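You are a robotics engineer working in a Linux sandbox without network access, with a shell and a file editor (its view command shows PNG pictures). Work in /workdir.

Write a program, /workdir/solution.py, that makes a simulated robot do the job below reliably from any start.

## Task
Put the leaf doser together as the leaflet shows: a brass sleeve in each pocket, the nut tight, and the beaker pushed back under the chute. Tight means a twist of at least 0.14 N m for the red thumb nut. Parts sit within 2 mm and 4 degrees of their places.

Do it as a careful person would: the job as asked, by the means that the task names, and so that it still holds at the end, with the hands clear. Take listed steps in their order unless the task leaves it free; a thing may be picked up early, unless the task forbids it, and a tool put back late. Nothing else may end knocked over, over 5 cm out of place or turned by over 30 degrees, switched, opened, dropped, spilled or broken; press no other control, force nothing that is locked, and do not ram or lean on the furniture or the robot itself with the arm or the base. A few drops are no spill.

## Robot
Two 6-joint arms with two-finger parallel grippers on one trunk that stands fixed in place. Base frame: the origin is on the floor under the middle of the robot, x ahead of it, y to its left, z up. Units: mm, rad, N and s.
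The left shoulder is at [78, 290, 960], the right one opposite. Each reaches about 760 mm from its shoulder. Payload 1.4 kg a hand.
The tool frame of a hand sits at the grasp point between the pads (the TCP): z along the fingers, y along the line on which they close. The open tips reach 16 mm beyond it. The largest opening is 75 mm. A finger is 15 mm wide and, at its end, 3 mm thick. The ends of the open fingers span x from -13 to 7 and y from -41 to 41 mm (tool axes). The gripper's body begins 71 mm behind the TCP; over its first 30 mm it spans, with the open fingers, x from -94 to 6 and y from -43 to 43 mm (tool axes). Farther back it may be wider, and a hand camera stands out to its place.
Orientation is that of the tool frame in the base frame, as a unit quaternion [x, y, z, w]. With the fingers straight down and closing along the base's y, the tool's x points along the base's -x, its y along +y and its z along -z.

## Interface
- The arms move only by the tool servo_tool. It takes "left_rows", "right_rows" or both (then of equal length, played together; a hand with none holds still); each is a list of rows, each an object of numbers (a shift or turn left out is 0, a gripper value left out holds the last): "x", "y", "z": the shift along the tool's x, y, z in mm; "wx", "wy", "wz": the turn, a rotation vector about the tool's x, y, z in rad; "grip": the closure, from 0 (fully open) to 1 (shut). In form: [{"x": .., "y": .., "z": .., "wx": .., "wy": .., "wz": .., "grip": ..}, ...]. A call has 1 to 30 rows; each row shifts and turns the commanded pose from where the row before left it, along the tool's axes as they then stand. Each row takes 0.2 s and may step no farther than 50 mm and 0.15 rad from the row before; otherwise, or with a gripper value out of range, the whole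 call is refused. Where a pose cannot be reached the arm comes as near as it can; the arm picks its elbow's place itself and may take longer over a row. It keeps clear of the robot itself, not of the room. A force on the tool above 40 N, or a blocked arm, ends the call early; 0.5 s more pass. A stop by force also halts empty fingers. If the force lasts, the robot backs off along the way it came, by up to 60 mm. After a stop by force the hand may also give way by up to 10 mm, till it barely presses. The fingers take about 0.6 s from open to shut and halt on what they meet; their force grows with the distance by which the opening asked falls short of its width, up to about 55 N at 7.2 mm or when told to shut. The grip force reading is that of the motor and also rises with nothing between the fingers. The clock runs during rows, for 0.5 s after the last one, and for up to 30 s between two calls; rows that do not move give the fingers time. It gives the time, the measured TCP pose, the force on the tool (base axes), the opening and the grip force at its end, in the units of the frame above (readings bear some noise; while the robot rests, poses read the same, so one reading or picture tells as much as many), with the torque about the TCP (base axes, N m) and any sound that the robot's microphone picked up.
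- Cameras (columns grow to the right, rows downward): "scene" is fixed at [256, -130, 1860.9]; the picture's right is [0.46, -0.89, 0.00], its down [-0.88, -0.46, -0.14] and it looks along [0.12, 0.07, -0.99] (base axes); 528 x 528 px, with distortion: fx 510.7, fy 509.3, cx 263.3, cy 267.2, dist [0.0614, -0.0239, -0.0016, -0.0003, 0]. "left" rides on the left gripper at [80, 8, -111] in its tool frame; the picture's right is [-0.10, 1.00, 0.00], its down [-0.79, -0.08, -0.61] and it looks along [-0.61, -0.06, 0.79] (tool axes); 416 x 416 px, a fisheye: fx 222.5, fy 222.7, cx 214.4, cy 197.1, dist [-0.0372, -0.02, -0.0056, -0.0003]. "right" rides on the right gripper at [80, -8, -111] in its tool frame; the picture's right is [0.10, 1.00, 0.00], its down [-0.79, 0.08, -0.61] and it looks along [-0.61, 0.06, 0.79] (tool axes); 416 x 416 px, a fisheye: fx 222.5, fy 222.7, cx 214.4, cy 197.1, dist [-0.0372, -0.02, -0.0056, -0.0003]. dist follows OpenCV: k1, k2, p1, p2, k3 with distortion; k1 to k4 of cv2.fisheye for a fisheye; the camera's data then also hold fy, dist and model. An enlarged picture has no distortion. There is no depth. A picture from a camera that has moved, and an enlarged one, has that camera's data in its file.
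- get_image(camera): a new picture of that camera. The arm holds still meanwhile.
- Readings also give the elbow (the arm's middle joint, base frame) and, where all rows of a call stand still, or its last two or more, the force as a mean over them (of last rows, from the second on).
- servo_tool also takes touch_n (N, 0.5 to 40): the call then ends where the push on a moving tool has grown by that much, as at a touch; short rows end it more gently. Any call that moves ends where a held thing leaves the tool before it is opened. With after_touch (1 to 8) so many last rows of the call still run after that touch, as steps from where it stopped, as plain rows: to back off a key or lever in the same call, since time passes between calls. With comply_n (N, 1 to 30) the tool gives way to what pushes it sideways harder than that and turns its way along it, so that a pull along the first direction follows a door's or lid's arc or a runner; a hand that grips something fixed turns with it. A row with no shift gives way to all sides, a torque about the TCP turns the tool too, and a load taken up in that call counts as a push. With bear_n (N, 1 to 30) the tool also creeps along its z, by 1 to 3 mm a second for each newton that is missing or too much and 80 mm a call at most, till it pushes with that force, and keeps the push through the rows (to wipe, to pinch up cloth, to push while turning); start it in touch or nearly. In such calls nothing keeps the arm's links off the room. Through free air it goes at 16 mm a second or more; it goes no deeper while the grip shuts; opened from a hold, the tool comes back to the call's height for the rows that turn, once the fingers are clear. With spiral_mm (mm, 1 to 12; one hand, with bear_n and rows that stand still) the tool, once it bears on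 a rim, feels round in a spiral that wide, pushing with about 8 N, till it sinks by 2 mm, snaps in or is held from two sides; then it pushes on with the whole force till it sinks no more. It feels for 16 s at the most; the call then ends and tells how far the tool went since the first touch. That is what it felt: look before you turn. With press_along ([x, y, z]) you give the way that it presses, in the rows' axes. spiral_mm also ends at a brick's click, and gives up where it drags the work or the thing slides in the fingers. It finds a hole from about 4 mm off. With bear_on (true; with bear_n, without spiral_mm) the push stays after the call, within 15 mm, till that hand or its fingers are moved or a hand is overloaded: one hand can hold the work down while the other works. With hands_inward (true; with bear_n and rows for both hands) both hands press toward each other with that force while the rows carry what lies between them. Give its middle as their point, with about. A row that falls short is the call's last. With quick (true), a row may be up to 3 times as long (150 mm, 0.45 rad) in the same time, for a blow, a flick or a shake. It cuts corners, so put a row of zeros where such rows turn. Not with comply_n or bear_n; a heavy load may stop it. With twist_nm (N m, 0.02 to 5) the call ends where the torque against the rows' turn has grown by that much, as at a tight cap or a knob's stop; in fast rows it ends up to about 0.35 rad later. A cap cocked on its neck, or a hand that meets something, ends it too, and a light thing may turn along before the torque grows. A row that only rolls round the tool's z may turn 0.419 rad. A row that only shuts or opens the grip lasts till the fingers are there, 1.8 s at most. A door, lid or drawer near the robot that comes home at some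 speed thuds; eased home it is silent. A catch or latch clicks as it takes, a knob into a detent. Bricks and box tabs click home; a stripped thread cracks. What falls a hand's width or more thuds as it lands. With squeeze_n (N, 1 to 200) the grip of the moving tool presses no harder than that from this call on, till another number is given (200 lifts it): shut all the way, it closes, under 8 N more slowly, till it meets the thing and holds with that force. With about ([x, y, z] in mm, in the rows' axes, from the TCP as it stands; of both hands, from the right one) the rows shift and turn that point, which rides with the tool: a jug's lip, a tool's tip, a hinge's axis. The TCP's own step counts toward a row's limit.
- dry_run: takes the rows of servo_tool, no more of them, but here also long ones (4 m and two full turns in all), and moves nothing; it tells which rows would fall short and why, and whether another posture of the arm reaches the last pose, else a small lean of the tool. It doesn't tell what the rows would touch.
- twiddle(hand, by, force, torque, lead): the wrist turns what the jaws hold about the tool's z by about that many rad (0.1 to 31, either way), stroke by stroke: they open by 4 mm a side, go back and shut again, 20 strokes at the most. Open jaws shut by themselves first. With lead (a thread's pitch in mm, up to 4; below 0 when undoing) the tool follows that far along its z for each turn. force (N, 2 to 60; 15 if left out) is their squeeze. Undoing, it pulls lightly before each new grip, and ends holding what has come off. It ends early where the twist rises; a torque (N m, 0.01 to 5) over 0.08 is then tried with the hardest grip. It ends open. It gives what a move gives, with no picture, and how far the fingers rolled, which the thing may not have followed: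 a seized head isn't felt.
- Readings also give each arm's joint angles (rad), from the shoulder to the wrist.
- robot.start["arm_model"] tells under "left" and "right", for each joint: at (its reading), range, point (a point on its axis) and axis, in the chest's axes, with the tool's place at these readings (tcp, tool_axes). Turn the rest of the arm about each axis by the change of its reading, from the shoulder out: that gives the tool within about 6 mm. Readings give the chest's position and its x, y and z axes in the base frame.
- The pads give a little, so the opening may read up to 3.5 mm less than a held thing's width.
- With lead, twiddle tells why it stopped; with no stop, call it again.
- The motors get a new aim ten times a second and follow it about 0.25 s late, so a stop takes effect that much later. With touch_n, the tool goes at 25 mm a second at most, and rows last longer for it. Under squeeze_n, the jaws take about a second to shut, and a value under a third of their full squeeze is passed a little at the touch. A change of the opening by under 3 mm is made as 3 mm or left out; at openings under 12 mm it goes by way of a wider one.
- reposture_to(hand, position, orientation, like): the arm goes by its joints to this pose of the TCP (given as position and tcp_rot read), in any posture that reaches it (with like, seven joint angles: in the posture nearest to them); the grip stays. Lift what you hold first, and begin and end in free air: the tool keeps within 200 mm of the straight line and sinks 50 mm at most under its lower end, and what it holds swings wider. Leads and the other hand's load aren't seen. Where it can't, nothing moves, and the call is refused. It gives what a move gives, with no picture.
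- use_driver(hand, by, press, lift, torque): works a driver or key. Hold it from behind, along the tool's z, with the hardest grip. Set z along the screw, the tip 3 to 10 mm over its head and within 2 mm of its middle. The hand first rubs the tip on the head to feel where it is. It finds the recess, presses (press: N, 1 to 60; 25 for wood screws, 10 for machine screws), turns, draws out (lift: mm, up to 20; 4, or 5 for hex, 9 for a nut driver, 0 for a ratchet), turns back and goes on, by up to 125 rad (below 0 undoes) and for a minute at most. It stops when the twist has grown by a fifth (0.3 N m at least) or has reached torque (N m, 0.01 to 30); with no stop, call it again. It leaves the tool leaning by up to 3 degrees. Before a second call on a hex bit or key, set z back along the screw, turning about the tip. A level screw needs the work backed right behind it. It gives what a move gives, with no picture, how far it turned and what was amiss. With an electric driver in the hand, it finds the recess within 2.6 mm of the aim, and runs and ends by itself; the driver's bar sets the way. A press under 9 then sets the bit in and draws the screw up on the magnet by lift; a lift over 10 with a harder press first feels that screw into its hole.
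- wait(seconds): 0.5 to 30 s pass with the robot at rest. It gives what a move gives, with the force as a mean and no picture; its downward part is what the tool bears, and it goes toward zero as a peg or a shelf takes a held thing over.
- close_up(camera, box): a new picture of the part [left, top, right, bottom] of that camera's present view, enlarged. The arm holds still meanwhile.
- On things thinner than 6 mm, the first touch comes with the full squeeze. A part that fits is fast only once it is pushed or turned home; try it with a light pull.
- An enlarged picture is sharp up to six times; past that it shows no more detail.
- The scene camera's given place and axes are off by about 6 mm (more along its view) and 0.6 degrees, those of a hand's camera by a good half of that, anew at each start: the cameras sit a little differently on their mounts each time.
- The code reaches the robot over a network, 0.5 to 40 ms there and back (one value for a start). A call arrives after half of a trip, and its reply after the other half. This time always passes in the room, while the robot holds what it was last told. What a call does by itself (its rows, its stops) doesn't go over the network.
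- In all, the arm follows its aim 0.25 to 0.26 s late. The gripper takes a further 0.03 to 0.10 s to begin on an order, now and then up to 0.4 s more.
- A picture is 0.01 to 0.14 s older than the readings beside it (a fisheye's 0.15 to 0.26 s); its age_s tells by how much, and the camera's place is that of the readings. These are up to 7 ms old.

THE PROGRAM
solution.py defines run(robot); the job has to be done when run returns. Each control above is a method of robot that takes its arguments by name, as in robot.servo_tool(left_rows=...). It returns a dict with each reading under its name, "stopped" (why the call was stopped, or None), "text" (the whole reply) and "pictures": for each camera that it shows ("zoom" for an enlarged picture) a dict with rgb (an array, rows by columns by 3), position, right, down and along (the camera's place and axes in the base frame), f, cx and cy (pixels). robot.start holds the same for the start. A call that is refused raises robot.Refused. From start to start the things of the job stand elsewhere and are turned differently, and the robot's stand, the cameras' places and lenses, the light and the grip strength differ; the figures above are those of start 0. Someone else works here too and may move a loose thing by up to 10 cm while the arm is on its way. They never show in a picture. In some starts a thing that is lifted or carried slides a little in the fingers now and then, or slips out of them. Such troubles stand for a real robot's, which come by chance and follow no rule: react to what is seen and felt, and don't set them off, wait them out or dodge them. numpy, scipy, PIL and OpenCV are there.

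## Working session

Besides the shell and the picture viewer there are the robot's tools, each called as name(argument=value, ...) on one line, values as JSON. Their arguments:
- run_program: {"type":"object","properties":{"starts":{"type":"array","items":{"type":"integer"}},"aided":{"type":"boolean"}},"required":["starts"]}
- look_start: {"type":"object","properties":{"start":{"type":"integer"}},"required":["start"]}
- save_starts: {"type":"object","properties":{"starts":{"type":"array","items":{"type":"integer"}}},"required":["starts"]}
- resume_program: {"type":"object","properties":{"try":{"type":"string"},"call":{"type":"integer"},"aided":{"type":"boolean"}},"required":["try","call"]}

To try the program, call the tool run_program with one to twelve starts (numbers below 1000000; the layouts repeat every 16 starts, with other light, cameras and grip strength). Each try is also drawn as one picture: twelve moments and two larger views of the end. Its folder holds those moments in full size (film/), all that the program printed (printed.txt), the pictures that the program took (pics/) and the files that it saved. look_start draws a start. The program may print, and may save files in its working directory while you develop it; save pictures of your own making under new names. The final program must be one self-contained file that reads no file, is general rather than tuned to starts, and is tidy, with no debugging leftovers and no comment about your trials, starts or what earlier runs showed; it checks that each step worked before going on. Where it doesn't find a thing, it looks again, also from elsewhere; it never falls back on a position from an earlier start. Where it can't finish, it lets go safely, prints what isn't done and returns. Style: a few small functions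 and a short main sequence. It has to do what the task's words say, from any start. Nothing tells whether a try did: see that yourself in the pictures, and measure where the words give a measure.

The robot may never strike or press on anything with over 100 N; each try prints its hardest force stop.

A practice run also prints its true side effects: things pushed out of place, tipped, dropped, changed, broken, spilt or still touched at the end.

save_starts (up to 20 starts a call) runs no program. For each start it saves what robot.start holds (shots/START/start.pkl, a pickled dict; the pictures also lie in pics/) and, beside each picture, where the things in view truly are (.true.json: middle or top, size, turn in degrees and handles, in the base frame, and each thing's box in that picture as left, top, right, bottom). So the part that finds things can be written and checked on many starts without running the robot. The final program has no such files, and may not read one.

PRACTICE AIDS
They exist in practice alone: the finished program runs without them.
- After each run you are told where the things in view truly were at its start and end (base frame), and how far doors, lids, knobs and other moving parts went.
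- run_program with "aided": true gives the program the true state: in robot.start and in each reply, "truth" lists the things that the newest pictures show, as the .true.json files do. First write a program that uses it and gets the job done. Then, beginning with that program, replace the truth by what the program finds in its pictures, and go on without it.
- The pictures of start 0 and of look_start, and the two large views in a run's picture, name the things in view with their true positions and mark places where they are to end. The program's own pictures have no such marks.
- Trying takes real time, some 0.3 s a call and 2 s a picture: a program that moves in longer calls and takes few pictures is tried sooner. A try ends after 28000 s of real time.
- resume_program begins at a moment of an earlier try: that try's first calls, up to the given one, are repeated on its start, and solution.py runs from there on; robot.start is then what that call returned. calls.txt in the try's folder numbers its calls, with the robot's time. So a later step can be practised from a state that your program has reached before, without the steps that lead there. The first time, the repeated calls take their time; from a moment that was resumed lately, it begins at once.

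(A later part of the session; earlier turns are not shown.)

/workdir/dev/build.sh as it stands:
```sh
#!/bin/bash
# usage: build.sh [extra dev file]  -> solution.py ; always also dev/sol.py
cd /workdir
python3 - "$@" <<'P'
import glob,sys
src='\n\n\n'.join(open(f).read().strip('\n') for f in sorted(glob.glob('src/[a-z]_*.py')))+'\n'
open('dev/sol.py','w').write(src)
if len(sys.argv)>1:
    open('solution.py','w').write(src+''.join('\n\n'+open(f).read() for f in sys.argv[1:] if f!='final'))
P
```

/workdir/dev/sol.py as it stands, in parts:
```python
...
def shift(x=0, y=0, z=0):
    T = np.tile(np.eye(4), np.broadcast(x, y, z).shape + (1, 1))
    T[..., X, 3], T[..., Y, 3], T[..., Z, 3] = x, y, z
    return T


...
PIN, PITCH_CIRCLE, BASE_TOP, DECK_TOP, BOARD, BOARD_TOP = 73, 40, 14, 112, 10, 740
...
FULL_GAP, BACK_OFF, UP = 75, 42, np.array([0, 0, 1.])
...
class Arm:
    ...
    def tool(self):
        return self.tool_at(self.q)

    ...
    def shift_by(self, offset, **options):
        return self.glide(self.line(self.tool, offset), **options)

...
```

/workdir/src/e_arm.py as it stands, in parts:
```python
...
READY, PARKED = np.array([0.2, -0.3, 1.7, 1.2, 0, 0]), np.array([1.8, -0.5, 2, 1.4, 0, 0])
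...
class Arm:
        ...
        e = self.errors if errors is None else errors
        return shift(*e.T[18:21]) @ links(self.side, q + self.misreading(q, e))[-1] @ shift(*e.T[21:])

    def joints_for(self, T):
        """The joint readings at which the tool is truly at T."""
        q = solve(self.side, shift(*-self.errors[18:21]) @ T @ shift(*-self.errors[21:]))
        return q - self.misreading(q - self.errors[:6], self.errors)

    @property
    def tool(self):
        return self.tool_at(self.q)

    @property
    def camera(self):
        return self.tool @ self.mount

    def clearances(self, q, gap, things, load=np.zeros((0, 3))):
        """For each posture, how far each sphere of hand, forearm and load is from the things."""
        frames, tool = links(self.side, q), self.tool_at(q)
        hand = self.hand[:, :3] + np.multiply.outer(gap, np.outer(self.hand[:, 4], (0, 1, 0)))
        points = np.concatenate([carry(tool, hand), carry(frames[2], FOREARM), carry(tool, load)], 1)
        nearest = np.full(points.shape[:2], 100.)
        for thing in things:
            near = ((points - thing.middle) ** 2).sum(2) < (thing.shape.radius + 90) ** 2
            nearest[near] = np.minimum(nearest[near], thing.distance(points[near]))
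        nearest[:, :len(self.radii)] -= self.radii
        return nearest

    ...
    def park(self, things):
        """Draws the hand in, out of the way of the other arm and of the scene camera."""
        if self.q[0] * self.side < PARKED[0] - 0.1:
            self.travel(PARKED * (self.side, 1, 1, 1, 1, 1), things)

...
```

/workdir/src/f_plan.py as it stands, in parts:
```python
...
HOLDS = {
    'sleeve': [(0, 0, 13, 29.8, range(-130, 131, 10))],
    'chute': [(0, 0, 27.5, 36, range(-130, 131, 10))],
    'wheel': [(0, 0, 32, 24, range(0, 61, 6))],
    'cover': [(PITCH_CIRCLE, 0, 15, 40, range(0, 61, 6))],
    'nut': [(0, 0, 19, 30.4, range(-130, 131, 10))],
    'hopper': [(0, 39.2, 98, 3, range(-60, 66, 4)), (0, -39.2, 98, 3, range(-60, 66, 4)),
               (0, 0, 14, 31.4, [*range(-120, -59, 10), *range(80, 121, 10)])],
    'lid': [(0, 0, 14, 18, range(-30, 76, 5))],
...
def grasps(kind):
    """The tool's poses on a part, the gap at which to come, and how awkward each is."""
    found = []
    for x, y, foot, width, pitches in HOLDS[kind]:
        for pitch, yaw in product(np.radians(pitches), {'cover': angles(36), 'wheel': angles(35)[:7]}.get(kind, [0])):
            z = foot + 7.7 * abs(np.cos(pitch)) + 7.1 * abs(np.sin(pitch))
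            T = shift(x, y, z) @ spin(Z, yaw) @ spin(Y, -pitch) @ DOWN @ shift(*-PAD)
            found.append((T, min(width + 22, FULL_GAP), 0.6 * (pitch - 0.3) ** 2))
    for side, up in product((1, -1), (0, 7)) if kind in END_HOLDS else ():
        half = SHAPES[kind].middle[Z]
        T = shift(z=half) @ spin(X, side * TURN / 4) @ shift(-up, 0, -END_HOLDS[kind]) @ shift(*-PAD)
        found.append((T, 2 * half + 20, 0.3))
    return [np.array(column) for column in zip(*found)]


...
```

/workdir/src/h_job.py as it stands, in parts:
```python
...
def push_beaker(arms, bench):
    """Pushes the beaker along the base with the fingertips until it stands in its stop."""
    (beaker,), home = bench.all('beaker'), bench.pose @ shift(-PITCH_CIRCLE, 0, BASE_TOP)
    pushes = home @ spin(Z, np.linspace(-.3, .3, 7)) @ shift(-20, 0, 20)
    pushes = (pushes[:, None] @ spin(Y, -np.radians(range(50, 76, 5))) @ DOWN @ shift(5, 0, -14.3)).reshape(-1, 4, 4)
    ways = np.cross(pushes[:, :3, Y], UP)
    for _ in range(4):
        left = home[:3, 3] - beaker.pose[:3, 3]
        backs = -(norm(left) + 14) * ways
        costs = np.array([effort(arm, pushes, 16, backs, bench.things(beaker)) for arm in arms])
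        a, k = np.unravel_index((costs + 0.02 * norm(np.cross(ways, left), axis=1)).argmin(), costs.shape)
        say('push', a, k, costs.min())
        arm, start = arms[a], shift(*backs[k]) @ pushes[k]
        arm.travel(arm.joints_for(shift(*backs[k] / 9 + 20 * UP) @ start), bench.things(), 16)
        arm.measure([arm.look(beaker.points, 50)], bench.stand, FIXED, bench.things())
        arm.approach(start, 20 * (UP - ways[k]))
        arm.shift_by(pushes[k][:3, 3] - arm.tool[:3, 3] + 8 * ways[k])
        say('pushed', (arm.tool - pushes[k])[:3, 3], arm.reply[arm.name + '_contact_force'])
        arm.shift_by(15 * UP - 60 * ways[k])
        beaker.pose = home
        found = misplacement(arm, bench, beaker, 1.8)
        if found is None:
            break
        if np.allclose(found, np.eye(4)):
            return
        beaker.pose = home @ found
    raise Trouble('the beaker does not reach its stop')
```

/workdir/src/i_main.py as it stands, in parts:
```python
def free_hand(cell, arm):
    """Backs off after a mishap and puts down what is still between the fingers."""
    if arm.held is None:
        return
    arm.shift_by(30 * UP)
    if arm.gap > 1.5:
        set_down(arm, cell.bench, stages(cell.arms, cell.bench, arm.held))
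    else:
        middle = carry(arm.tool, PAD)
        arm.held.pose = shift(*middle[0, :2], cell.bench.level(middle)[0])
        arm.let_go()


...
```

```bash
cd /workdir; cat dev/kin_sim.py; ls runs | tail -12; ls runs/024*; cat runs/024*/log.txt | grep -v ' app '
```

```text
# kinematic stand-in: kin_sim.py layouts... ; seed via SEED, disturbance via MOVE
import sys,os,json,glob,pickle,time
exec(open('/workdir/dev/sol.py').read())
np.set_printoptions(precision=1,suppress=True,linewidth=200)
def say(*a): pass
def six(e): return e
rng=np.random.default_rng(int(os.environ.get('SEED',0))); MOVE=float(os.environ.get('MOVE',0)); V=os.environ.get('V')
class Fake:
    def __init__(s,start):
        s.start=start; s.n=0; s.t=0; s.q={n:READY*(SIDES[n],1,1,1,1,1) for n in SIDES}; s.gap={n:75 for n in SIDES}; s.T={n:links(SIDES[n],s.q[n])[-1] for n in SIDES}
        s.start=start|s.reply(None)
    def reply(s,stop):
        r={'stopped':stop}
        for n,side in SIDES.items():
            q=s.q[n]*(-side,1,1,1,side,-side)+(0,0,0,0,TURN/4,0); r[n+'_joint angles']=[q[0],q[1],0,*q[2:]]; r[n+'_finger_gap']=s.gap[n]; r[n+'_contact_force']=0
        return r
    def servo_tool(s,**k):
        n='left' if 'left_rows' in k else 'right'; s.n+=1; s.t+=.2*len(k[n+'_rows'])+.5
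        for row in k[n+'_rows']:
            six=np.array([row[a] for a in ('x','y','z','wx','wy','wz')]); assert norm(six[:3])<=50 and norm(six[3:])<=.15,six
            s.T[n]=s.T[n]@step(six); q=solve(SIDES[n],s.T[n])
            if not slack(q)>-.02: print('   !! row out of range',q)
            else: s.q[n]=q
            if 'grip' in row: s.gap[n]=75*(1-row['grip']) if row['grip']<1 else s.width
        return s.reply('torque' if 'twist_nm' in k and k.get('twist_nm') and len(k[n+'_rows'])>25 else None)
LAGS*=0; LAG_GROWTH*=0
Arm.look=lambda s,*a:None
Arm.measure=lambda s,*a:True
def mg(s,v,t): s.held.pose=s.tool@s.grasp
Arm.measure_grasp=mg
Arm.sight=lambda s,v:None
Bench.update=lambda s,sight,target=None:[target] if target else []
Cell.survey=lambda s:None
_nh=nut_height
def nut_height(arm,bench,guess): return max(guess-3,0)
_plan=plan; LOG=[]
def plan(arms,bench,part,seats):
    arm,hold,gap,stage=r=_plan(arms,bench,part,seats); arm.robot.width=gap-22
    LOG.append('%s%s%.0f%s'%(part.kind[:2],arm.name[0].upper(),np.degrees(np.arctan2(hold[0,2],-hold[2,2])) if part.kind not in('cover','wheel') else np.degrees(np.arccos(-hold[2,2])),'' if stage is None else '>(%.0f,%.0f,t%.0f)'%(*stage[:2,3],np.degrees(tilt(stage))))); return r
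def world(n):
    T={}
    for f in glob.glob(f'/workdir/shots/{n}/pics/000_*.true.json'):
        for t in json.load(open(f))['things']: T[(t['name'],tuple(t['centre']))]=t
    x0,y0=[(455,-10),(455,40),(455,90),(555,-10),(505,40),(555,-60),(505,40),(505,-60),(455,-60),(505,-60),(605,-60),(505,40),(505,40),(505,-10),(455,-60),(505,-60)][n]
    B=Bench(shift(x0+12.5,y0,740)); B.fixtures.append(Thing('leaflet',B.pose@shift(230,0,-10)))
    for t in T.values():
        kind=t['name'].split()[-1]
        if kind not in COUNTS: continue
        yaw=np.radians(t['yaw']+90); c=np.array(t['centre']); S=SHAPES[kind]
        if t['tilt']<3: P=shift(*c)@spin(Z,yaw)@shift(*-S.middle)
        else:
            Ps=[shift(*c)@spin(Z,a)@spin(Y,np.radians(t['tilt']))@spin(Z,yaw-a)@shift(*-S.middle) for a in rng.permutation(angles(72))]
            def bad(P):
                p=carry(P,S.points); return round(abs((p[:,2]-B.level(p)).min())/1.5)
            P=min(Ps,key=bad)
        B.parts.append(Thing(kind,P))
    return B
def disturb(B,part,lie):
    for _ in range(200):
        T=rests(part.kind); T=T[rng.integers(len(T))] if lie else shift(-part.middle[0],-part.middle[1],-part.points[:,2].min())@part.pose if tilt(part.pose)<.05 or tilt(part.pose)>1.1 else T[0]
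        p=part.middle+np.r_[rng.uniform(-90,90,2),0]; new=Thing(part.kind,shift(*p[:2],B.level(p)[0])@T); P=new.points
        if len(set(B.level(P)))==1 and B.level(p)[0] in (730,740) and all(o.distance(P).min()>3 for o in B.things(part) if o.kind not in TOPS): part.pose=new.pose; return
for n in map(int,sys.argv[1:]):
    R=Fake(pickle.load(open(f'/workdir/shots/{n}/start.pkl','rb'))); s0=pickle.load(open(f'/workdir/shots/{n}/start.pkl','rb'))
    R2=type('R',(),{'start':s0}); cell=Cell(R); cell.bench=B=world(n); LOG.clear(); t=time.process_time()
    for a in cell.arms: a.mount=Arm(R2,a.name,[]).mount; a.park([])
    if MOVE:
        for p in B.parts: disturb(B,p,rng.random()<MOVE-1)
    for kind in ['chute','wheel']+['sleeve']*5+['cover','nut','hopper','lid','beaker']:
        try:
            mount(cell,kind)
            if kind=='nut': tighten(cell.arms,B)
            if kind=='beaker': push_beaker(cell.arms,B)
        except Trouble as e:
            p=(B.loose(kind) or B.all(kind))[0]; print('  FAIL',kind,e,(inv(B.pose)@p.pose)[:3,3],p.pose[:3,2]); p.pose=(host_of(B,kind).pose@free_seats(B,kind))[0] if not p.mounted else p.pose; p.mounted=True
            for a in cell.arms: a.held=None
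    for a in cell.arms: a.park(B.things())
    print(n,'calls',R.n,'cpu %.0f'%(time.process_time()-t),' '.join(LOG),flush=True)
017_start13
018_start13
019_start13
020_start13
021_start13
022_start13
022_start15
023_start0
023_start13
023_start15
023_start3
024_start13
calls.txt
film
film.png
fits
log.pkl
log.txt
pics
printed.txt
solution.py
start.pkl
state542.pkl
state548.pkl
542 ===== push 13 2
542 push 1 20 0.4032971969186391
544   fit r stand 0.31 [-1.3 -3.3 -2.2 -0.5  0.2 -0.2] sd [1.1 1.7 1.7 0.3 0.2 0.3] -> [0.7 0.9 0.3 0.2 0.2 0.3]
546 pushed [-2.7 -0.8 -8.4] [-7.1, -2.1, 3.8]
548   fit r stand 0.40 [ 1.1  0.6  2.   0.2 -0.2 -0.1] sd [1.4 2.  1.9 0.4 0.3 0.3] -> [0.9 0.6 0.4 0.2 0.2 0.2]
548   fit r beaker 0.52 [-0.1 -1.9 -0.5 -1.  -0.   0. ] sd [2.3 2.2 5.  1.7 1.7 1.7] -> [1.6 0.2 0.5 0.7 1.6 1.7]
548 END [-0.  -1.7 -0.5 -1.  -0.  -0. ]
```

```bash
cd /workdir; python3 - <<'P'
import re
def sub(f,a,b):
    s=open(f).read(); assert s.count(a)==1,(f,a,s.count(a)); open(f,'w').write(s.replace(a,b))
sub('src/f_plan.py',"""    'hopper': [(0, 39.2, 98, 3, range(-60, 66, 4)), (0, -39.2, 98, 3, range(-60, 66, 4)),
               (0, 0, 14, 31.4, [*range(-120, -59, 10), *range(80, 121, 10)])],""",
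"""    'hopper': [(0, y, max(98, 62 + 0.7 * abs(pitch)), 3, [pitch]) for y in (39.2, -39.2) for pitch in range(-60, 61, 4)]
              + [(0, 0, 14, 31.4, [*range(-120, -59, 10), *range(80, 121, 10)])],""")
sub('src/h_job.py',"arm.shift_by(pushes[k][:3, 3] - arm.tool[:3, 3] + 8 * ways[k])","arm.shift_by(pushes[k][:3, 3] - arm.tool[:3, 3] + 8 * ways[k] + 4 * UP)")
sub('src/h_job.py',"bench.pose @ shift(-PITCH_CIRCLE, 0, BASE_TOP)\n","bench.pose @ shift(0.6 - PITCH_CIRCLE, 0, BASE_TOP)\n")
P
export OMP_NUM_THREADS=1; dev/build.sh; (python3 dev/kin_sim.py 10 1 & python3 dev/kin_sim.py 7 4 9; wait)
```

```text
7 calls 181 cpu 37 chR-30 whL48 slL40 slL50 slL50 slL50 slL50 coR48 nuL60 hoR60 liR55 beR50
4 calls 185 cpu 39 chL40 whL42 slL40 slL40 slL40 slL50 slL180>(451,316,t90) slL60 coR48 nuL50 hoR60 liR60 beR50
9 calls 182 cpu 47 chR50 whL54 slL40 slL50 slL50 slL50 slL-60>(402,337,t90) slL60 coR42 nuR40 hoR60 liR55 beR50
nut: no way to take the nut; trying again
nut: no way to take the nut; trying again
nut: no way to take the nut; trying again
nut: no way to take the nut; trying again
nut: no way to take the nut; trying again
nut: no way to take the nut; trying again
nut: no way to take the nut; trying again
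nut: no way to take the nut; trying again
nut: no way to take the nut; trying again
nut: no way to take the nut; trying again
nut: no way to take the nut; trying again
nut: no way to take the nut; trying again
  FAIL nut the nut does not get to its place [ 162.4 -302.4    5. ] [-1.   0.1  0. ]
10 calls 181 cpu 149 chR50 whL60 slL60 slL60 slL60 slL70 slL40>(495,350,t0) slL70 coR48>(603,-518,t0) coR54 hoR60 liR65 beR50
1 calls 177 cpu 33 chL30 whL42 slL30 slL40 slL40 slL40 slL50 coR48 nuL40 hoR60 liR55 beR50
```

```bash
cd /workdir; for r in runs/023_*; do echo $r; grep -A40 '===== hopper' $r/log.txt | grep -E 'plan|taken|HIGH|HOVER|PROBE|END|DOWN' | head -8; done
```

```text
runs/023_start0
runs/023_start13
477 plan right pitch 54 gap 25.0 stage False 0s
485 taken 4.4 [-2.1  1.2  2.9  0.9  2.7  1.2]
489 HIGH [-2.2  2.3 27.1]
491 HOVER [-1.5  0.3 21.5]
493 PROBE [ 1.2  1.7 10. ]
494 DOWN [0.6 1.4 0.5] [3.9, 1.8, -0.5]
497 END [-0.1 -0.5 -2.6 -0.7  0.4  0. ]
499 plan right pitch 60 gap 40 stage False 1s
runs/023_start15
402 plan right pitch 48 gap 25.0 stage False 0s
409 taken 4.0 [-0.9  1.   3.9  1.   1.9  0.1]
413 HIGH [-1.3  0.  31.1]
415 HOVER [-1.3  1.3 22.7]
417 PROBE [1.1 1.5 7. ]
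418 DOWN [ 0.8 -0.  -1.3] [4.1, 1.1, -0.5]
421 END [ 0.4 -0.4 -2.3 -0.5 -0.1  0. ]
423 plan right pitch 55 gap 40 stage False 1s
runs/023_start3
423 plan right pitch 54 gap 25.0 stage False 0s
429 taken 4.8 [ 0.6 -0.3  1.7  0.3  0.8 -0.8]
433 HIGH [ 1.5  3.3 29.3]
441 plan right pitch 54 gap 25.0 stage False 0s
447 taken 4.4 [-1.1 -0.1  1.2  0.4  0.9 -1.2]
451 HIGH [-2.6  0.  30.7]
453 HOVER [-2.3  1.3 22. ]
455 PROBE [ 1.1  1.  10.7]
```

```bash
cd /workdir; python3 - <<'P'
def sub(f,a,b):
    s=open(f).read(); assert s.count(a)==1,(f,a,s.count(a)); open(f,'w').write(s.replace(a,b))
sub('src/f_plan.py',"""    'hopper': [(0, y, max(98, 62 + 0.7 * abs(pitch)), 3, [pitch]) for y in (39.2, -39.2) for pitch in range(-60, 61, 4)]
              + [(0, 0, 14, 31.4, [*range(-120, -59, 10), *range(80, 121, 10)])],""",
"""    'hopper': [(0, y, 98, 3, range(-54, 55, 6)) for y in (39.2, -39.2)] + [(0, y, 102, 3, [58]) for y in (39.2, -39.2)]
              + [(0, 0, 14, 31.4, [*range(-120, -59, 10), *range(80, 121, 10)])],""")
sub('src/f_plan.py',"0.6 * (pitch - 0.3) ** 2))","0.6 * (pitch - 0.3) ** 2 + (foot > HOLDS[kind][0][2])))")
P
export OMP_NUM_THREADS=1; dev/build.sh; (python3 dev/kin_sim.py 10 1 | grep -v again & python3 dev/kin_sim.py 7 3 5; wait)
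```

```text
7 calls 181 cpu 38 chR-30 whL48 slL40 slL50 slL50 slL50 slL50 coR48 nuL60 hoR48 liR55 beR50
3 calls 170 cpu 26 chL50 whL60 slL50 slL50 slL50 slL50 slL50 coR54 nuR50 hoR54 liR65 beR50
  FAIL nut the nut does not get to its place [ 162.4 -302.4    5. ] [-1.   0.1  0. ]
10 calls 181 cpu 141 chR50 whL60 slL60 slL60 slL60 slL70 slL40>(495,350,t0) slL70 coR48>(603,-518,t0) coR54 hoR58 liR65 beR50
1 calls 177 cpu 37 chL30 whL42 slL30 slL40 slL40 slL40 slL50 coR48 nuL40 hoR54 liR55 beR50
sleeve: no way to take the sleeve; trying again
sleeve: no way to take the sleeve; trying again
sleeve: no way to take the sleeve; trying again
sleeve: no way to take the sleeve; trying again
sleeve: no way to take the sleeve; trying again
sleeve: no way to take the sleeve; trying again
sleeve: no way to take the sleeve; trying again
sleeve: no way to take the sleeve; trying again
sleeve: no way to take the sleeve; trying again
sleeve: no way to take the sleeve; trying again
sleeve: no way to take the sleeve; trying again
sleeve: no way to take the sleeve; trying again
  FAIL sleeve the sleeve does not get to its place [139.4 334.1   4. ] [ 0.9 -0.3  0. ]
5 calls 173 cpu 137 chR50 whL54 slL50 slL50 slL50 slL70 coR48 nuR50 hoR54 liR60 beR50
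```

```bash
cd /workdir; python3 - <<'P'
def sub(f,a,b):
    s=open(f).read(); assert s.count(a)==1,(f,a,s.count(a)); open(f,'w').write(s.replace(a,b))
sub('src/i_main.py',"""    if arm.held is None:
        return
    arm.shift_by(30 * UP)
    if arm.gap > 1.5:
""","""    if not arm.parked:
        arm.shift_by(30 * UP)
    if arm.held is None:
        return
    if arm.gap > 1.5:
""")
sub('src/e_arm.py',"""        if self.q[0] * self.side < PARKED[0] - 0.1:
""","""        if not self.parked:
""")
sub('src/e_arm.py',"""    def clearances(self""","""    @property
    def parked(self):
        return self.q[0] * self.side > PARKED[0] - 0.1

    def clearances(self""")
P
dev/build.sh dev/hook.py dev/x_job.py
```

```text
(no output)
```

run_program(starts=[1,4,39,9])

```text
start 1: the program crashed; ended at 1370 s after 512 calls; force stops 0; side effects: none; picture: runs/025_start1/film.png
truly, at the start (base frame, mm): copper chute middle [390.0, 175.0, 759.0], turned -90.0 degrees; dosing wheel middle [526.0, 259.0, 761.0], turned 164.0 degrees; brass dosing sleeve middle [311.0, 253.0, 744.0], turned -95.0 degrees; brass dosing sleeve middle [442.0, 446.0, 745.0], turned 89.0 degrees; brass dosing sleeve middle [569.0, 419.0, 745.0], turned -108.0 degrees; brass dosing sleeve middle [445.0, 382.0, 755.0], turned -27.0 degrees; brass dosing sleeve middle [504.0, 433.0, 745.0], turned 152.0 degrees; wheel cover middle [497.0, -132.0, 754.0], turned -98.0 degrees; steel hopper middle [478.0, -370.0, 765.0], turned 109.0 degrees; hopper lid middle [382.0, -326.0, 753.0], turned 100.0 degrees; catch beaker middle [330.0, -176.0, 757.0], turned 128.0 degrees; red thumb nut middle [375.0, -85.0, 756.0], turned -90.0 degrees; doser stand middle [455.0,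 40.0, 824.0], turned -90.0 degrees; doser board middle [465.0, 40.0, 745.0], turned -90.0 degrees
truly, at the end (base frame, mm): copper chute middle [432.0, 28.0, 832.0], turned -45.0 degrees; dosing wheel middle [471.0, 31.0, 873.0], turned 140.0 degrees; brass dosing sleeve middle [510.0, 40.0, 867.0], turned -32.0 degrees; brass dosing sleeve middle [434.0, 47.0, 867.0], turned 63.0 degrees; brass dosing sleeve middle [492.0, -4.0, 867.0], turned 149.0 degrees; brass dosing sleeve middle [474.0, 71.0, 867.0], turned -96.0 degrees; brass dosing sleeve middle [445.0, 1.0, 867.0], turned 92.0 degrees; wheel cover middle [483.0, 31.0, 896.0], turned -83.0 degrees; steel hopper middle [511.0, 35.0, 952.0], turned -168.0 degrees; hopper lid middle [511.0, 35.0, 1017.0], turned -163.0 degrees; catch beaker middle [384.0, 41.0, 775.0], turned 39.0 degrees; red thumb nut middle [471.0, 31.0, 911.0], turned -74.0 degrees; doser stand middle [458.0, 30.0, 824.0], turned -85.0 degrees; doser board middle [465.0, 40.0, 745.0], turned -90.0 degrees
the hopper is not seated; trying again
Traceback (most recent call last):
  File "solution.py", line 1561, in run
    elif kind=='push': push_beaker(cell.arms,cell.bench)
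                       ~~~~~~~~~~~^^^^^^^^^^^^^^^^^^^^^^
  File "solution.py", line 1406, in push_beaker
    raise Trouble('the beaker does not reach its stop')
<run_path>.Trouble: the beaker does not reach its stop

start 4: the program ran to its end; ended at 1569 s after 589 calls; force stops 0; side effects: none; picture: runs/025_start4/film.png
truly, at the start (base frame, mm): copper chute middle [410.0, 254.0, 759.0], turned -33.0 degrees; dosing wheel middle [550.0, 240.0, 761.0], turned -90.0 degrees; brass dosing sleeve middle [356.0, 310.0, 744.0], turned -81.0 degrees; brass dosing sleeve middle [555.0, 426.0, 745.0], turned -146.0 degrees; brass dosing sleeve middle [628.0, 333.0, 755.0], turned -137.0 degrees; brass dosing sleeve middle [668.0, 410.0, 744.0], turned 118.0 degrees; brass dosing sleeve middle [426.0, 385.0, 755.0], turned 114.0 degrees; wheel cover middle [547.0, -132.0, 754.0], turned -98.0 degrees; steel hopper middle [574.0, -291.0, 797.0], turned -149.0 degrees; hopper lid middle [399.0, -328.0, 753.0], turned -28.0 degrees; catch beaker middle [404.0, -190.0, 761.0], turned -118.0 degrees; red thumb nut middle [416.0, -102.0, 756.0], turned 97.0 degrees; doser stand middle [505.0, 40.0, 824.0], turned -90.0 degrees; doser board middle [515.0, 40.0, 745.0], turned -90.0 degrees
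truly, at the end (base frame, mm): copper chute middle [477.0, 39.0, 832.0], turned -13.0 degrees; dosing wheel middle [517.0, 40.0, 873.0], turned -90.0 degrees; brass dosing sleeve middle [529.0, 1.0, 867.0], turned -148.0 degrees; brass dosing sleeve middle [530.0, 78.0, 867.0], turned -174.0 degrees; brass dosing sleeve middle [558.0, 39.0, 867.0], turned -166.0 degrees; brass dosing sleeve middle [485.0, 63.0, 867.0], turned 47.0 degrees; wheel cover middle [529.0, 41.0, 896.0], turned -91.0 degrees; steel hopper middle [557.0, 42.0, 952.0], turned -90.0 degrees; hopper lid middle [557.0, 42.0, 1017.0], turned 78.0 degrees; catch beaker middle [478.0, 40.0, 775.0], turned 178.0 degrees; red thumb nut middle [517.0, 40.0, 911.0], turned 118.0 degrees
the hopper is not seated; trying again
the hopper is not seated; trying again
the hopper is not seated; trying again
the hopper is not seated; trying again
the hopper is not seated; trying again

start 39: the program ran to its end; ended at 1393 s after 509 calls; force stops 0; side effects: none; picture: runs/025_start39/film.png
truly, at the start (base frame, mm): copper chute middle [350.0, 49.0, 744.0], turned 82.0 degrees; dosing wheel middle [550.0, 140.0, 761.0], turned -90.0 degrees; brass dosing sleeve middle [355.0, 161.0, 745.0], turned 86.0 degrees; brass dosing sleeve middle [431.0, 339.0, 745.0], turned -62.0 degrees; brass dosing sleeve middle [445.0, 221.0, 755.0], turned -135.0 degrees; brass dosing sleeve middle [522.0, 277.0, 755.0], turned -38.0 degrees; brass dosing sleeve middle [629.0, 241.0, 755.0], turned 156.0 degrees; wheel cover middle [595.0, -227.0, 754.0], turned 176.0 degrees; steel hopper middle [616.0, -377.0, 797.0], turned -61.0 degrees; hopper lid middle [410.0, -380.0, 754.0],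 turned -111.0 degrees; catch beaker middle [407.0, -276.0, 761.0], turned -31.0 degrees; red thumb nut middle [351.0, -154.0, 745.0], turned 86.0 degrees; doser stand middle [505.0, -60.0, 824.0], turned -90.0 degrees; doser board middle [515.0, -60.0, 745.0], turned -90.0 degrees
truly, at the end (base frame, mm): copper chute middle [477.0, -60.0, 832.0], turned -55.0 degrees; dosing wheel middle [518.0, -60.0, 873.0], turned -90.0 degrees; brass dosing sleeve middle [558.0, -60.0, 867.0], turned -65.0 degrees; brass dosing sleeve middle [486.0, -37.0, 867.0], turned -148.0 degrees; brass dosing sleeve middle [485.0, -84.0, 867.0], turned -128.0 degrees; brass dosing sleeve middle [530.0, -99.0, 867.0], turned 108.0 degrees; wheel cover middle [529.0, -60.0, 896.0], turned -90.0 degrees; steel hopper middle [557.0, -59.0, 952.0], turned -34.0 degrees; hopper lid middle [558.0, -59.0, 1017.0], turned -120.0 degrees; catch beaker middle [478.0, -61.0, 775.0], turned -44.0 degrees; red thumb nut middle [517.0, -60.0, 912.0], turned 112.0 degrees
sleeve: the sleeve is not where it was; trying again
the hopper is not seated; trying again
the hopper is not seated; trying again

start 9: the program crashed; ended at 1270 s after 491 calls; force stops 0; side effects: none; picture: runs/025_start9/film.png
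truly, at the start (base frame, mm): copper chute middle [356.0, 135.0, 744.0], turned -89.0 degrees; dosing wheel middle [616.0, 136.0, 761.0], turned 132.0 degrees; brass dosing sleeve middle [457.0, 146.0, 755.0], turned 141.0 degrees; brass dosing sleeve middle [577.0, 261.0, 755.0], turned -89.0 degrees; brass dosing sleeve middle [416.0, 296.0, 755.0], turned 164.0 degrees; brass dosing sleeve middle [542.0, 340.0, 744.0], turned 4.0 degrees; brass dosing sleeve middle [486.0, 322.0, 745.0], turned 63.0 degrees; wheel cover middle [547.0, -232.0, 754.0], turned -98.0 degrees; steel hopper middle [550.0, -383.0, 797.0], turned 14.0 degrees; hopper lid middle [441.0, -403.0, 754.0], turned -169.0 degrees; catch beaker middle [421.0, -260.0, 761.0], turned -90.0 degrees; red thumb nut middle [425.0, -185.0, 756.0], turned -90.0 degrees
truly, at the end (base frame, mm): copper chute middle [477.0, -60.0, 832.0], turned -22.0 degrees; dosing wheel middle [517.0, -59.0, 873.0], turned 127.0 degrees; brass dosing sleeve middle [529.0, -21.0, 867.0], turned 134.0 degrees; brass dosing sleeve middle [485.0, -36.0, 867.0], turned 150.0 degrees; brass dosing sleeve middle [556.0, -59.0, 867.0], turned 55.0 degrees; wheel cover middle [529.0, -59.0, 896.0], turned -91.0 degrees; steel hopper middle [550.0, -383.0, 797.0], turned 14.0 degrees; hopper lid middle [441.0, -403.0, 754.0], turned -169.0 degrees; catch beaker middle [419.0, -281.0, 761.0], turned -19.0 degrees; red thumb nut middle [392.0, -492.0, 745.0], turned -72.0 degrees
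chute: the chute is not where it was; trying again
chute: the chute is not in the fingers; trying again
chute: the chute cannot be put there as it is held; trying again
sleeve: the sleeve is not in the fingers; trying again
cover: the cover is not in the fingers; trying again
nut: the nut is not in the fingers; trying again
nut: the nut is not in the fingers; trying again
nut: the nut is not in the fingers; trying again
nut: the nut is not in the fingers; trying again
nut: the nut is not in the fingers; trying again
nut: the nut is not in the fingers; trying again
nut: the nut is not in the fingers; trying again
nut: the nut is not in the fingers; trying again
nut: the nut is not in the fingers; trying again
nut: the nut is not in the fingers; trying again
nut: the nut is not in the fingers; trying again
Traceback (most recent call last):
  File "solution.py", line 1562, in run
    else: mount(cell,kind)
          ~~~~~^^^^^^^^^^^
  File "solution.py", line 1450, in mount
    raise Trouble(f'the {kind} does not get to its place')
<run_path>.Trouble: the nut does not get to its place
```

```bash
cd /workdir; grep -v ' fit ' runs/025_start1/log.txt | grep -v ' app ' | cut -c1-200; tail -5 runs/025_start1/printed.txt
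```

```text
 20 update 47s None -> lid [ 389. -314.  753.] tilt 15 az -89 0.51; wheel [534. 271. 761.] tilt 0 az -109 0.71; cover [ 504. -121.  754.] tilt 0 az -178 0.48; nut [382. -73. 756.] tilt 0 az -14 0.60; 
 36 ===== chute 0 65
 38 update 3s chute [398. 187. 760.] tilt 0 az 11 -> chute [396. 186. 757.] tilt 0 az -16 0.73 missing []
 38 plan left pitch 30 gap 58.0 stage False 1s
 45 taken 34.4 [ 1.3  0.1  2.   1.4 -0.2 -0.9]
 49 HIGH [-1.1 -0.6 49. ]
 51 HOVER [-1.  -0.2 38.5]
 53 PROBE [ 1.   0.8 24.5]
 54 DOWN [ 1.3  0.4 15. ] [-0.9, 0.3, 6.3]
 57 END [ 0.2  1.  -0.   0.3 -0.6 -0. ]
 57 ===== wheel 1 74
 59 update 4s wheel [534. 271. 761.] tilt 0 az -109 -> wheel [529. 271. 758.] tilt 1 az -93 0.72 missing []
 59 plan left pitch 42 gap 46 stage False 0s
 65 taken 22.6 [ 0.2  0.1  1.3  0.1 -0.5 -0. ]
 69 HIGH [-0.8 -0.5 64.8]
 71 HOVER [-0.9  2.6 49. ]
 73 PROBE [-0.1 -0.4 31.2]
 74 DOWN [ 0.4 -0.4  0.3] [-3.3, 2.0, 2.4]
 77 END [ 0.6  0.3  0.1 -0.  -0.   0. ]
 77 ===== sleeve 2 83
 79 update 2s sleeve [451. 458. 745.] tilt 0 az -115 -> sleeve [445. 456. 745.] tilt 0 az -15 0.45 missing []
 79 plan left pitch 30 gap 51.8 stage False 2s
 87 taken 28.6 [-0.2  0.1  1.3 -0.1 -0.4  0. ]
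 91 HIGH [-1.   2.9 42.4]
 93 HOVER [ 0.4  0.7 36.4]
 95 PROBE [-0.3 -0.5 23. ]
 96 DOWN [ 0.3 -1.  17.6] [0.7, -0.5, 3.0]
 99 END [ 0.1  0.1 -0.1  0.  -0.   0. ]
 99 ===== sleeve 3 92
101 update 2s sleeve [454. 394. 755.] tilt 0 az -125 -> sleeve [448. 393. 754.] tilt 0 az -34 0.57 missing []
101 plan left pitch 40 gap 51.8 stage False 2s
108 taken 29.0 [ 2.2 -0.   1.5 -0.9  0.1  1. ]
112 HIGH [ 1.  -1.1 40.9]
114 HOVER [ 0.5  1.2 36.3]
116 PROBE [-0.2  0.7 21.4]
117 DOWN [ 0.5 -0.6 20.4] [-0.7, 0.6, 4.2]
120 END [ 0.6  0.1  0.4  0.2 -0.6  0. ]
120 ===== sleeve 4 101
122 update 1s sleeve [513. 445. 745.] tilt 0 az -124 -> sleeve [509. 446. 745.] tilt 0 az -164 0.55 missing []
122 plan left pitch 40 gap 51.8 stage False 2s
129 taken 28.8 [ 3.5  0.  -0.1  0.2 -0.4 -0.2]
133 HIGH [-1.1 -0.9 42.3]
135 HOVER [-0.2  0.7 35.3]
137 PROBE [-0.1  0.2 22.3]
138 DOWN [ 0.9 -0.6 19.4] [-0.7, -0.1, 2.7]
141 END [ 0.8 -0.   0.1 -0.1 -0.7 -0. ]
141 ===== sleeve 5 109
143 update 2s sleeve [578. 431. 745.] tilt 0 az -131 -> sleeve [572. 431. 743.] tilt 0 az -120 0.54 missing []
143 plan left pitch 40 gap 51.8 stage False 1s
150 taken 28.8 [ 1.6  0.   2.6 -0.3  0.2  0.5]
154 HIGH [ 1.5  0.3 43.5]
156 HOVER [ 0.9 -0.9 37.6]
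158 PROBE [-0.3  1.3 21.9]
159 DOWN [ 0.6  0.5 20.3] [0.4, 0.3, 5.1]
162 END [ 0.1 -0.5 -0.1 -0.3 -0.7  0. ]
162 ===== sleeve 6 116
164 update 2s sleeve [319. 265. 745.] tilt 91 az 174 -> sleeve [314. 265. 744.] tilt 90 az -4 0.60 missing []
164 plan left pitch 60 gap 51.8 stage False 1s
170 taken 28.4 [-1.1  0.1  1.3  0.2 -0.1  0.2]
174 HIGH [-1.   0.6 41.1]
176 HOVER [-1.3  1.9 33.4]
178 PROBE [-0.5  1.  20.3]
181 END [-0.   1.2  0.4 -0.4 -0.2  0. ]
181 ===== cover 7 124
186 update 7s cover [ 504. -121.  754.] tilt 0 az -178 -> cover [ 504. -124.  756.] tilt 0 az -107 0.67 missing []
186 plan right pitch 48 gap 62 stage False 1s
194 taken 39.6 [ 1.5 -0.   0.8 -0.4  0.2  0.1]
198 HIGH [-3.5 -3.2 34.6]
200 HOVER [-1.9 -0.8 17. ]
202 PROBE [-1.  -0.2  2.2]
203 DOWN [-0.7  0.  -0.5] [-0.1, -0.5, 3.0]
206 END [-0.4 -0.3  1.3 -0.1  0.  -0.4]
206 ===== nut 8 138
208 update 3s nut [382. -73. 756.] tilt 0 az -14 -> nut [379. -77. 756.] tilt 0 az -179 0.63 missing []
208 plan left pitch 40 gap 52.4 stage False 1s
218 taken 28.8 [-1.  -0.1  0.1 -0.3  1.4  0.4]
222 HIGH [ 1.5 -0.4 27.6]
224 HOVER [ 0.9  0.8 20.4]
226 PROBE [ 0.9 -0.4 10.5]
229 END [-0.   0.1  7.8 -0.1 -0.4  0. ]
229 ===== tighten 9 149
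237 NUT 0 7.2 0 [-1.  -0.1 24.1]
241 NUT 1 7.0 0 [-0.9  0.1 23.3]
245 NUT 2 6.8 0 [-0.5 -0.2 24.2]
249 NUT 3 6.5 0 [-1.  -0.1 23.6]
254 NUT 4 6.3 0 [-1.7  0.6 24.6]
258 NUT 5 6.0 0 [-0.3  0.3 24. ]
262 NUT 6 5.8 0 [-1.9  0.9 24.7]
266 NUT 7 5.6 0 [-0.4 -0.3 23.2]
271 NUT 8 5.3 0 [-0.4  0.8 24.2]
275 NUT 9 5.1 0 [-0.3 -0.9 24.9]
279 NUT 10 4.8 0 [-1.4 -0.4 24.4]
283 NUT 11 4.6 0 [-1.3 -0.8 24.2]
288 NUT 12 4.3 0 [-0.3  1.  24.8]
290 STOP stopped in row 3 (left hand): the torque grew by the amount asked; the commanded pose is now the measured one
292 NUT 13 4.1 0 [-0.5 -0.  25.2]
296 NUT 14 3.8 0 [ 0.6  1.5 24.9]
300 NUT 15 3.6 0 [-0.9  0.6 23.1]
305 NUT 16 3.6 0 [ 0.2  1.7 24.3]
309 NUT 17 3.3 0 [ 0.   1.9 23.4]
313 NUT 18 3.1 0 [-0.4  1.6 24.9]
317 NUT 19 2.9 0 [ 0.4  1.4 23.4]
322 NUT 20 2.6 0 [ 0.7  1.4 24.3]
326 NUT 21 2.3 0 [-0.6  1.1 22.9]
330 NUT 22 2.1 0 [-0.4  1.7 22.6]
334 NUT 23 1.9 0 [ 0.7  0.7 24.1]
339 NUT 24 1.6 0 [-0.3  1.6 24.5]
343 NUT 25 1.3 0 [-0.1  1.5 24.7]
348 NUT 26 1.0 0 [ 0.7  1.3 24.6]
353 NUT 27 0.8 0 [ 0.8  1.6 23.6]
358 NUT 28 0.7 0 [-0.4  1.9 24.5]
363 NUT 29 0.5 0 [ 0.3  1.3 24.6]
368 NUT 30 0.3 0 [-0.   2.7 24.9]
373 NUT 31 0.1 0 [ 0.4  0.6 25.2]
375 STOP stopped in row 3 (left hand): the torque grew by the amount asked; the commanded pose is now the measured one
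378 NUT 32 0.0 1 [-2.1  0.  25.2]
383 NUT 33 0.2 1 [-0.5  1.2 22.7]
385 STOP stopped in row 3 (left hand): the torque grew by the amount asked; the commanded pose is now the measured one
388 NUT 34 0.2 2 [ 0.3 -0.2 24.3]
389 ===== hopper 10 163
393 update 7s hopper [ 484. -358.  764.] tilt 79 az -115 -> hopper [ 479. -359.  765.] tilt 77 az -114 0.38 missing []
393 plan right pitch 48 gap 25.0 stage False 1s
400 taken 3.6 [-2.1  1.1  0.   0.8  0.5 -0.5]
404 HIGH [-2.  -1.  19.7]
406 HOVER [-2.6 -2.2 16.8]
408 PROBE [1.6 0.9 9.9]
409 DOWN [0.7 0.5 0.5] [2.6, 2.3, 0.2]
412 END [ 1.6  0.4 -1.8 -0.6  0.9 -0. ]
414 END [ 2.3  0.9 -1.8 -0.6  0.  -0. ]
416 END [ 3.5  0.4 -2.9  0.   0.5 -0. ]
418 END [ 3.7  2.  -3.7 -0.4 -1.  -0. ]
418 PRINT the hopper is not seated; trying again
418 plan left pitch 48 gap 25.0 stage False 0s
426 taken 3.6 [-1.4 -0.9  1.3 -1.4  1.8 -0.5]
430 HIGH [-1.9 -4.1 33.5]
432 HOVER [ 2.5  1.3 25.8]
434 PROBE [ 3.3  0.9 14.3]
437 PROBE [ 2.6 -0.3 11.7]
438 DOWN [ 1.3 -0.7 -0.4] [1.9, -2.0, 0.2]
441 END [ 2.2 -0.1 -1.6  0.6  0.4 -0. ]
443 END [ 2.3 -2.2  0.2 -0.8 -0.8  0. ]
443 ===== lid 11 189
446 update 1s lid [ 389. -314.  753.] tilt 15 az -89 -> lid [ 381. -316.  753.] tilt 14 az -92 0.69 missing []
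446 plan right pitch 55 gap 40 stage False 1s
452 taken 16.6 [ 1.8 -0.1 -1.4 -0.3  0.6  0.2]
456 HIGH [-0.9 -1.5 23.2]
458 HOVER [ 0.9 -0.3 14.7]
460 PROBE [-0.5  0.6 -1.1]
463 END [ 0.4  0.6 -1.8  0.2  0.1 -0. ]
463 ===== beaker 12 196
465 update 2s beaker [ 337. -164.  757.] tilt 20 az -178 -> beaker [ 332. -168.  757.] tilt 17 az -179 0.62 missing []
465 plan right pitch 50 gap 65.0 stage False 1s
472 taken 41.4 [ 2.9 -0.1  0.9 -0.5 -0.3  0.4]
476 HIGH [-4.9  1.2 19.3]
478 HOVER [-0.8 -1.1 13.6]
480 PROBE [-0.2  0.1 -0.4]
483 END [ 1.6  0.8 -1.1  0.1  0.9 -0. ]
483 ===== push 13 204
483 push 0 20 0.37854586077369823
490 pushed [-72.2   0.7  20.3] [0.6, -0.7, -1.5]
492 END [-0.4  3.3  3.   0.2  0.  -0. ]
499 push 0 21 0.39413201457668856
504 pushed [ 86.7  69.4 106.5] [-2.2, 2.9, 5.2]
    elif kind=='push': push_beaker(cell.arms,cell.bench)
                       ~~~~~~~~~~~^^^^^^^^^^^^^^^^^^^^^^
  File "solution.py", line 1406, in push_beaker
    raise Trouble('the beaker does not reach its stop')
<run_path>.Trouble: the beaker does not reach its stop
```

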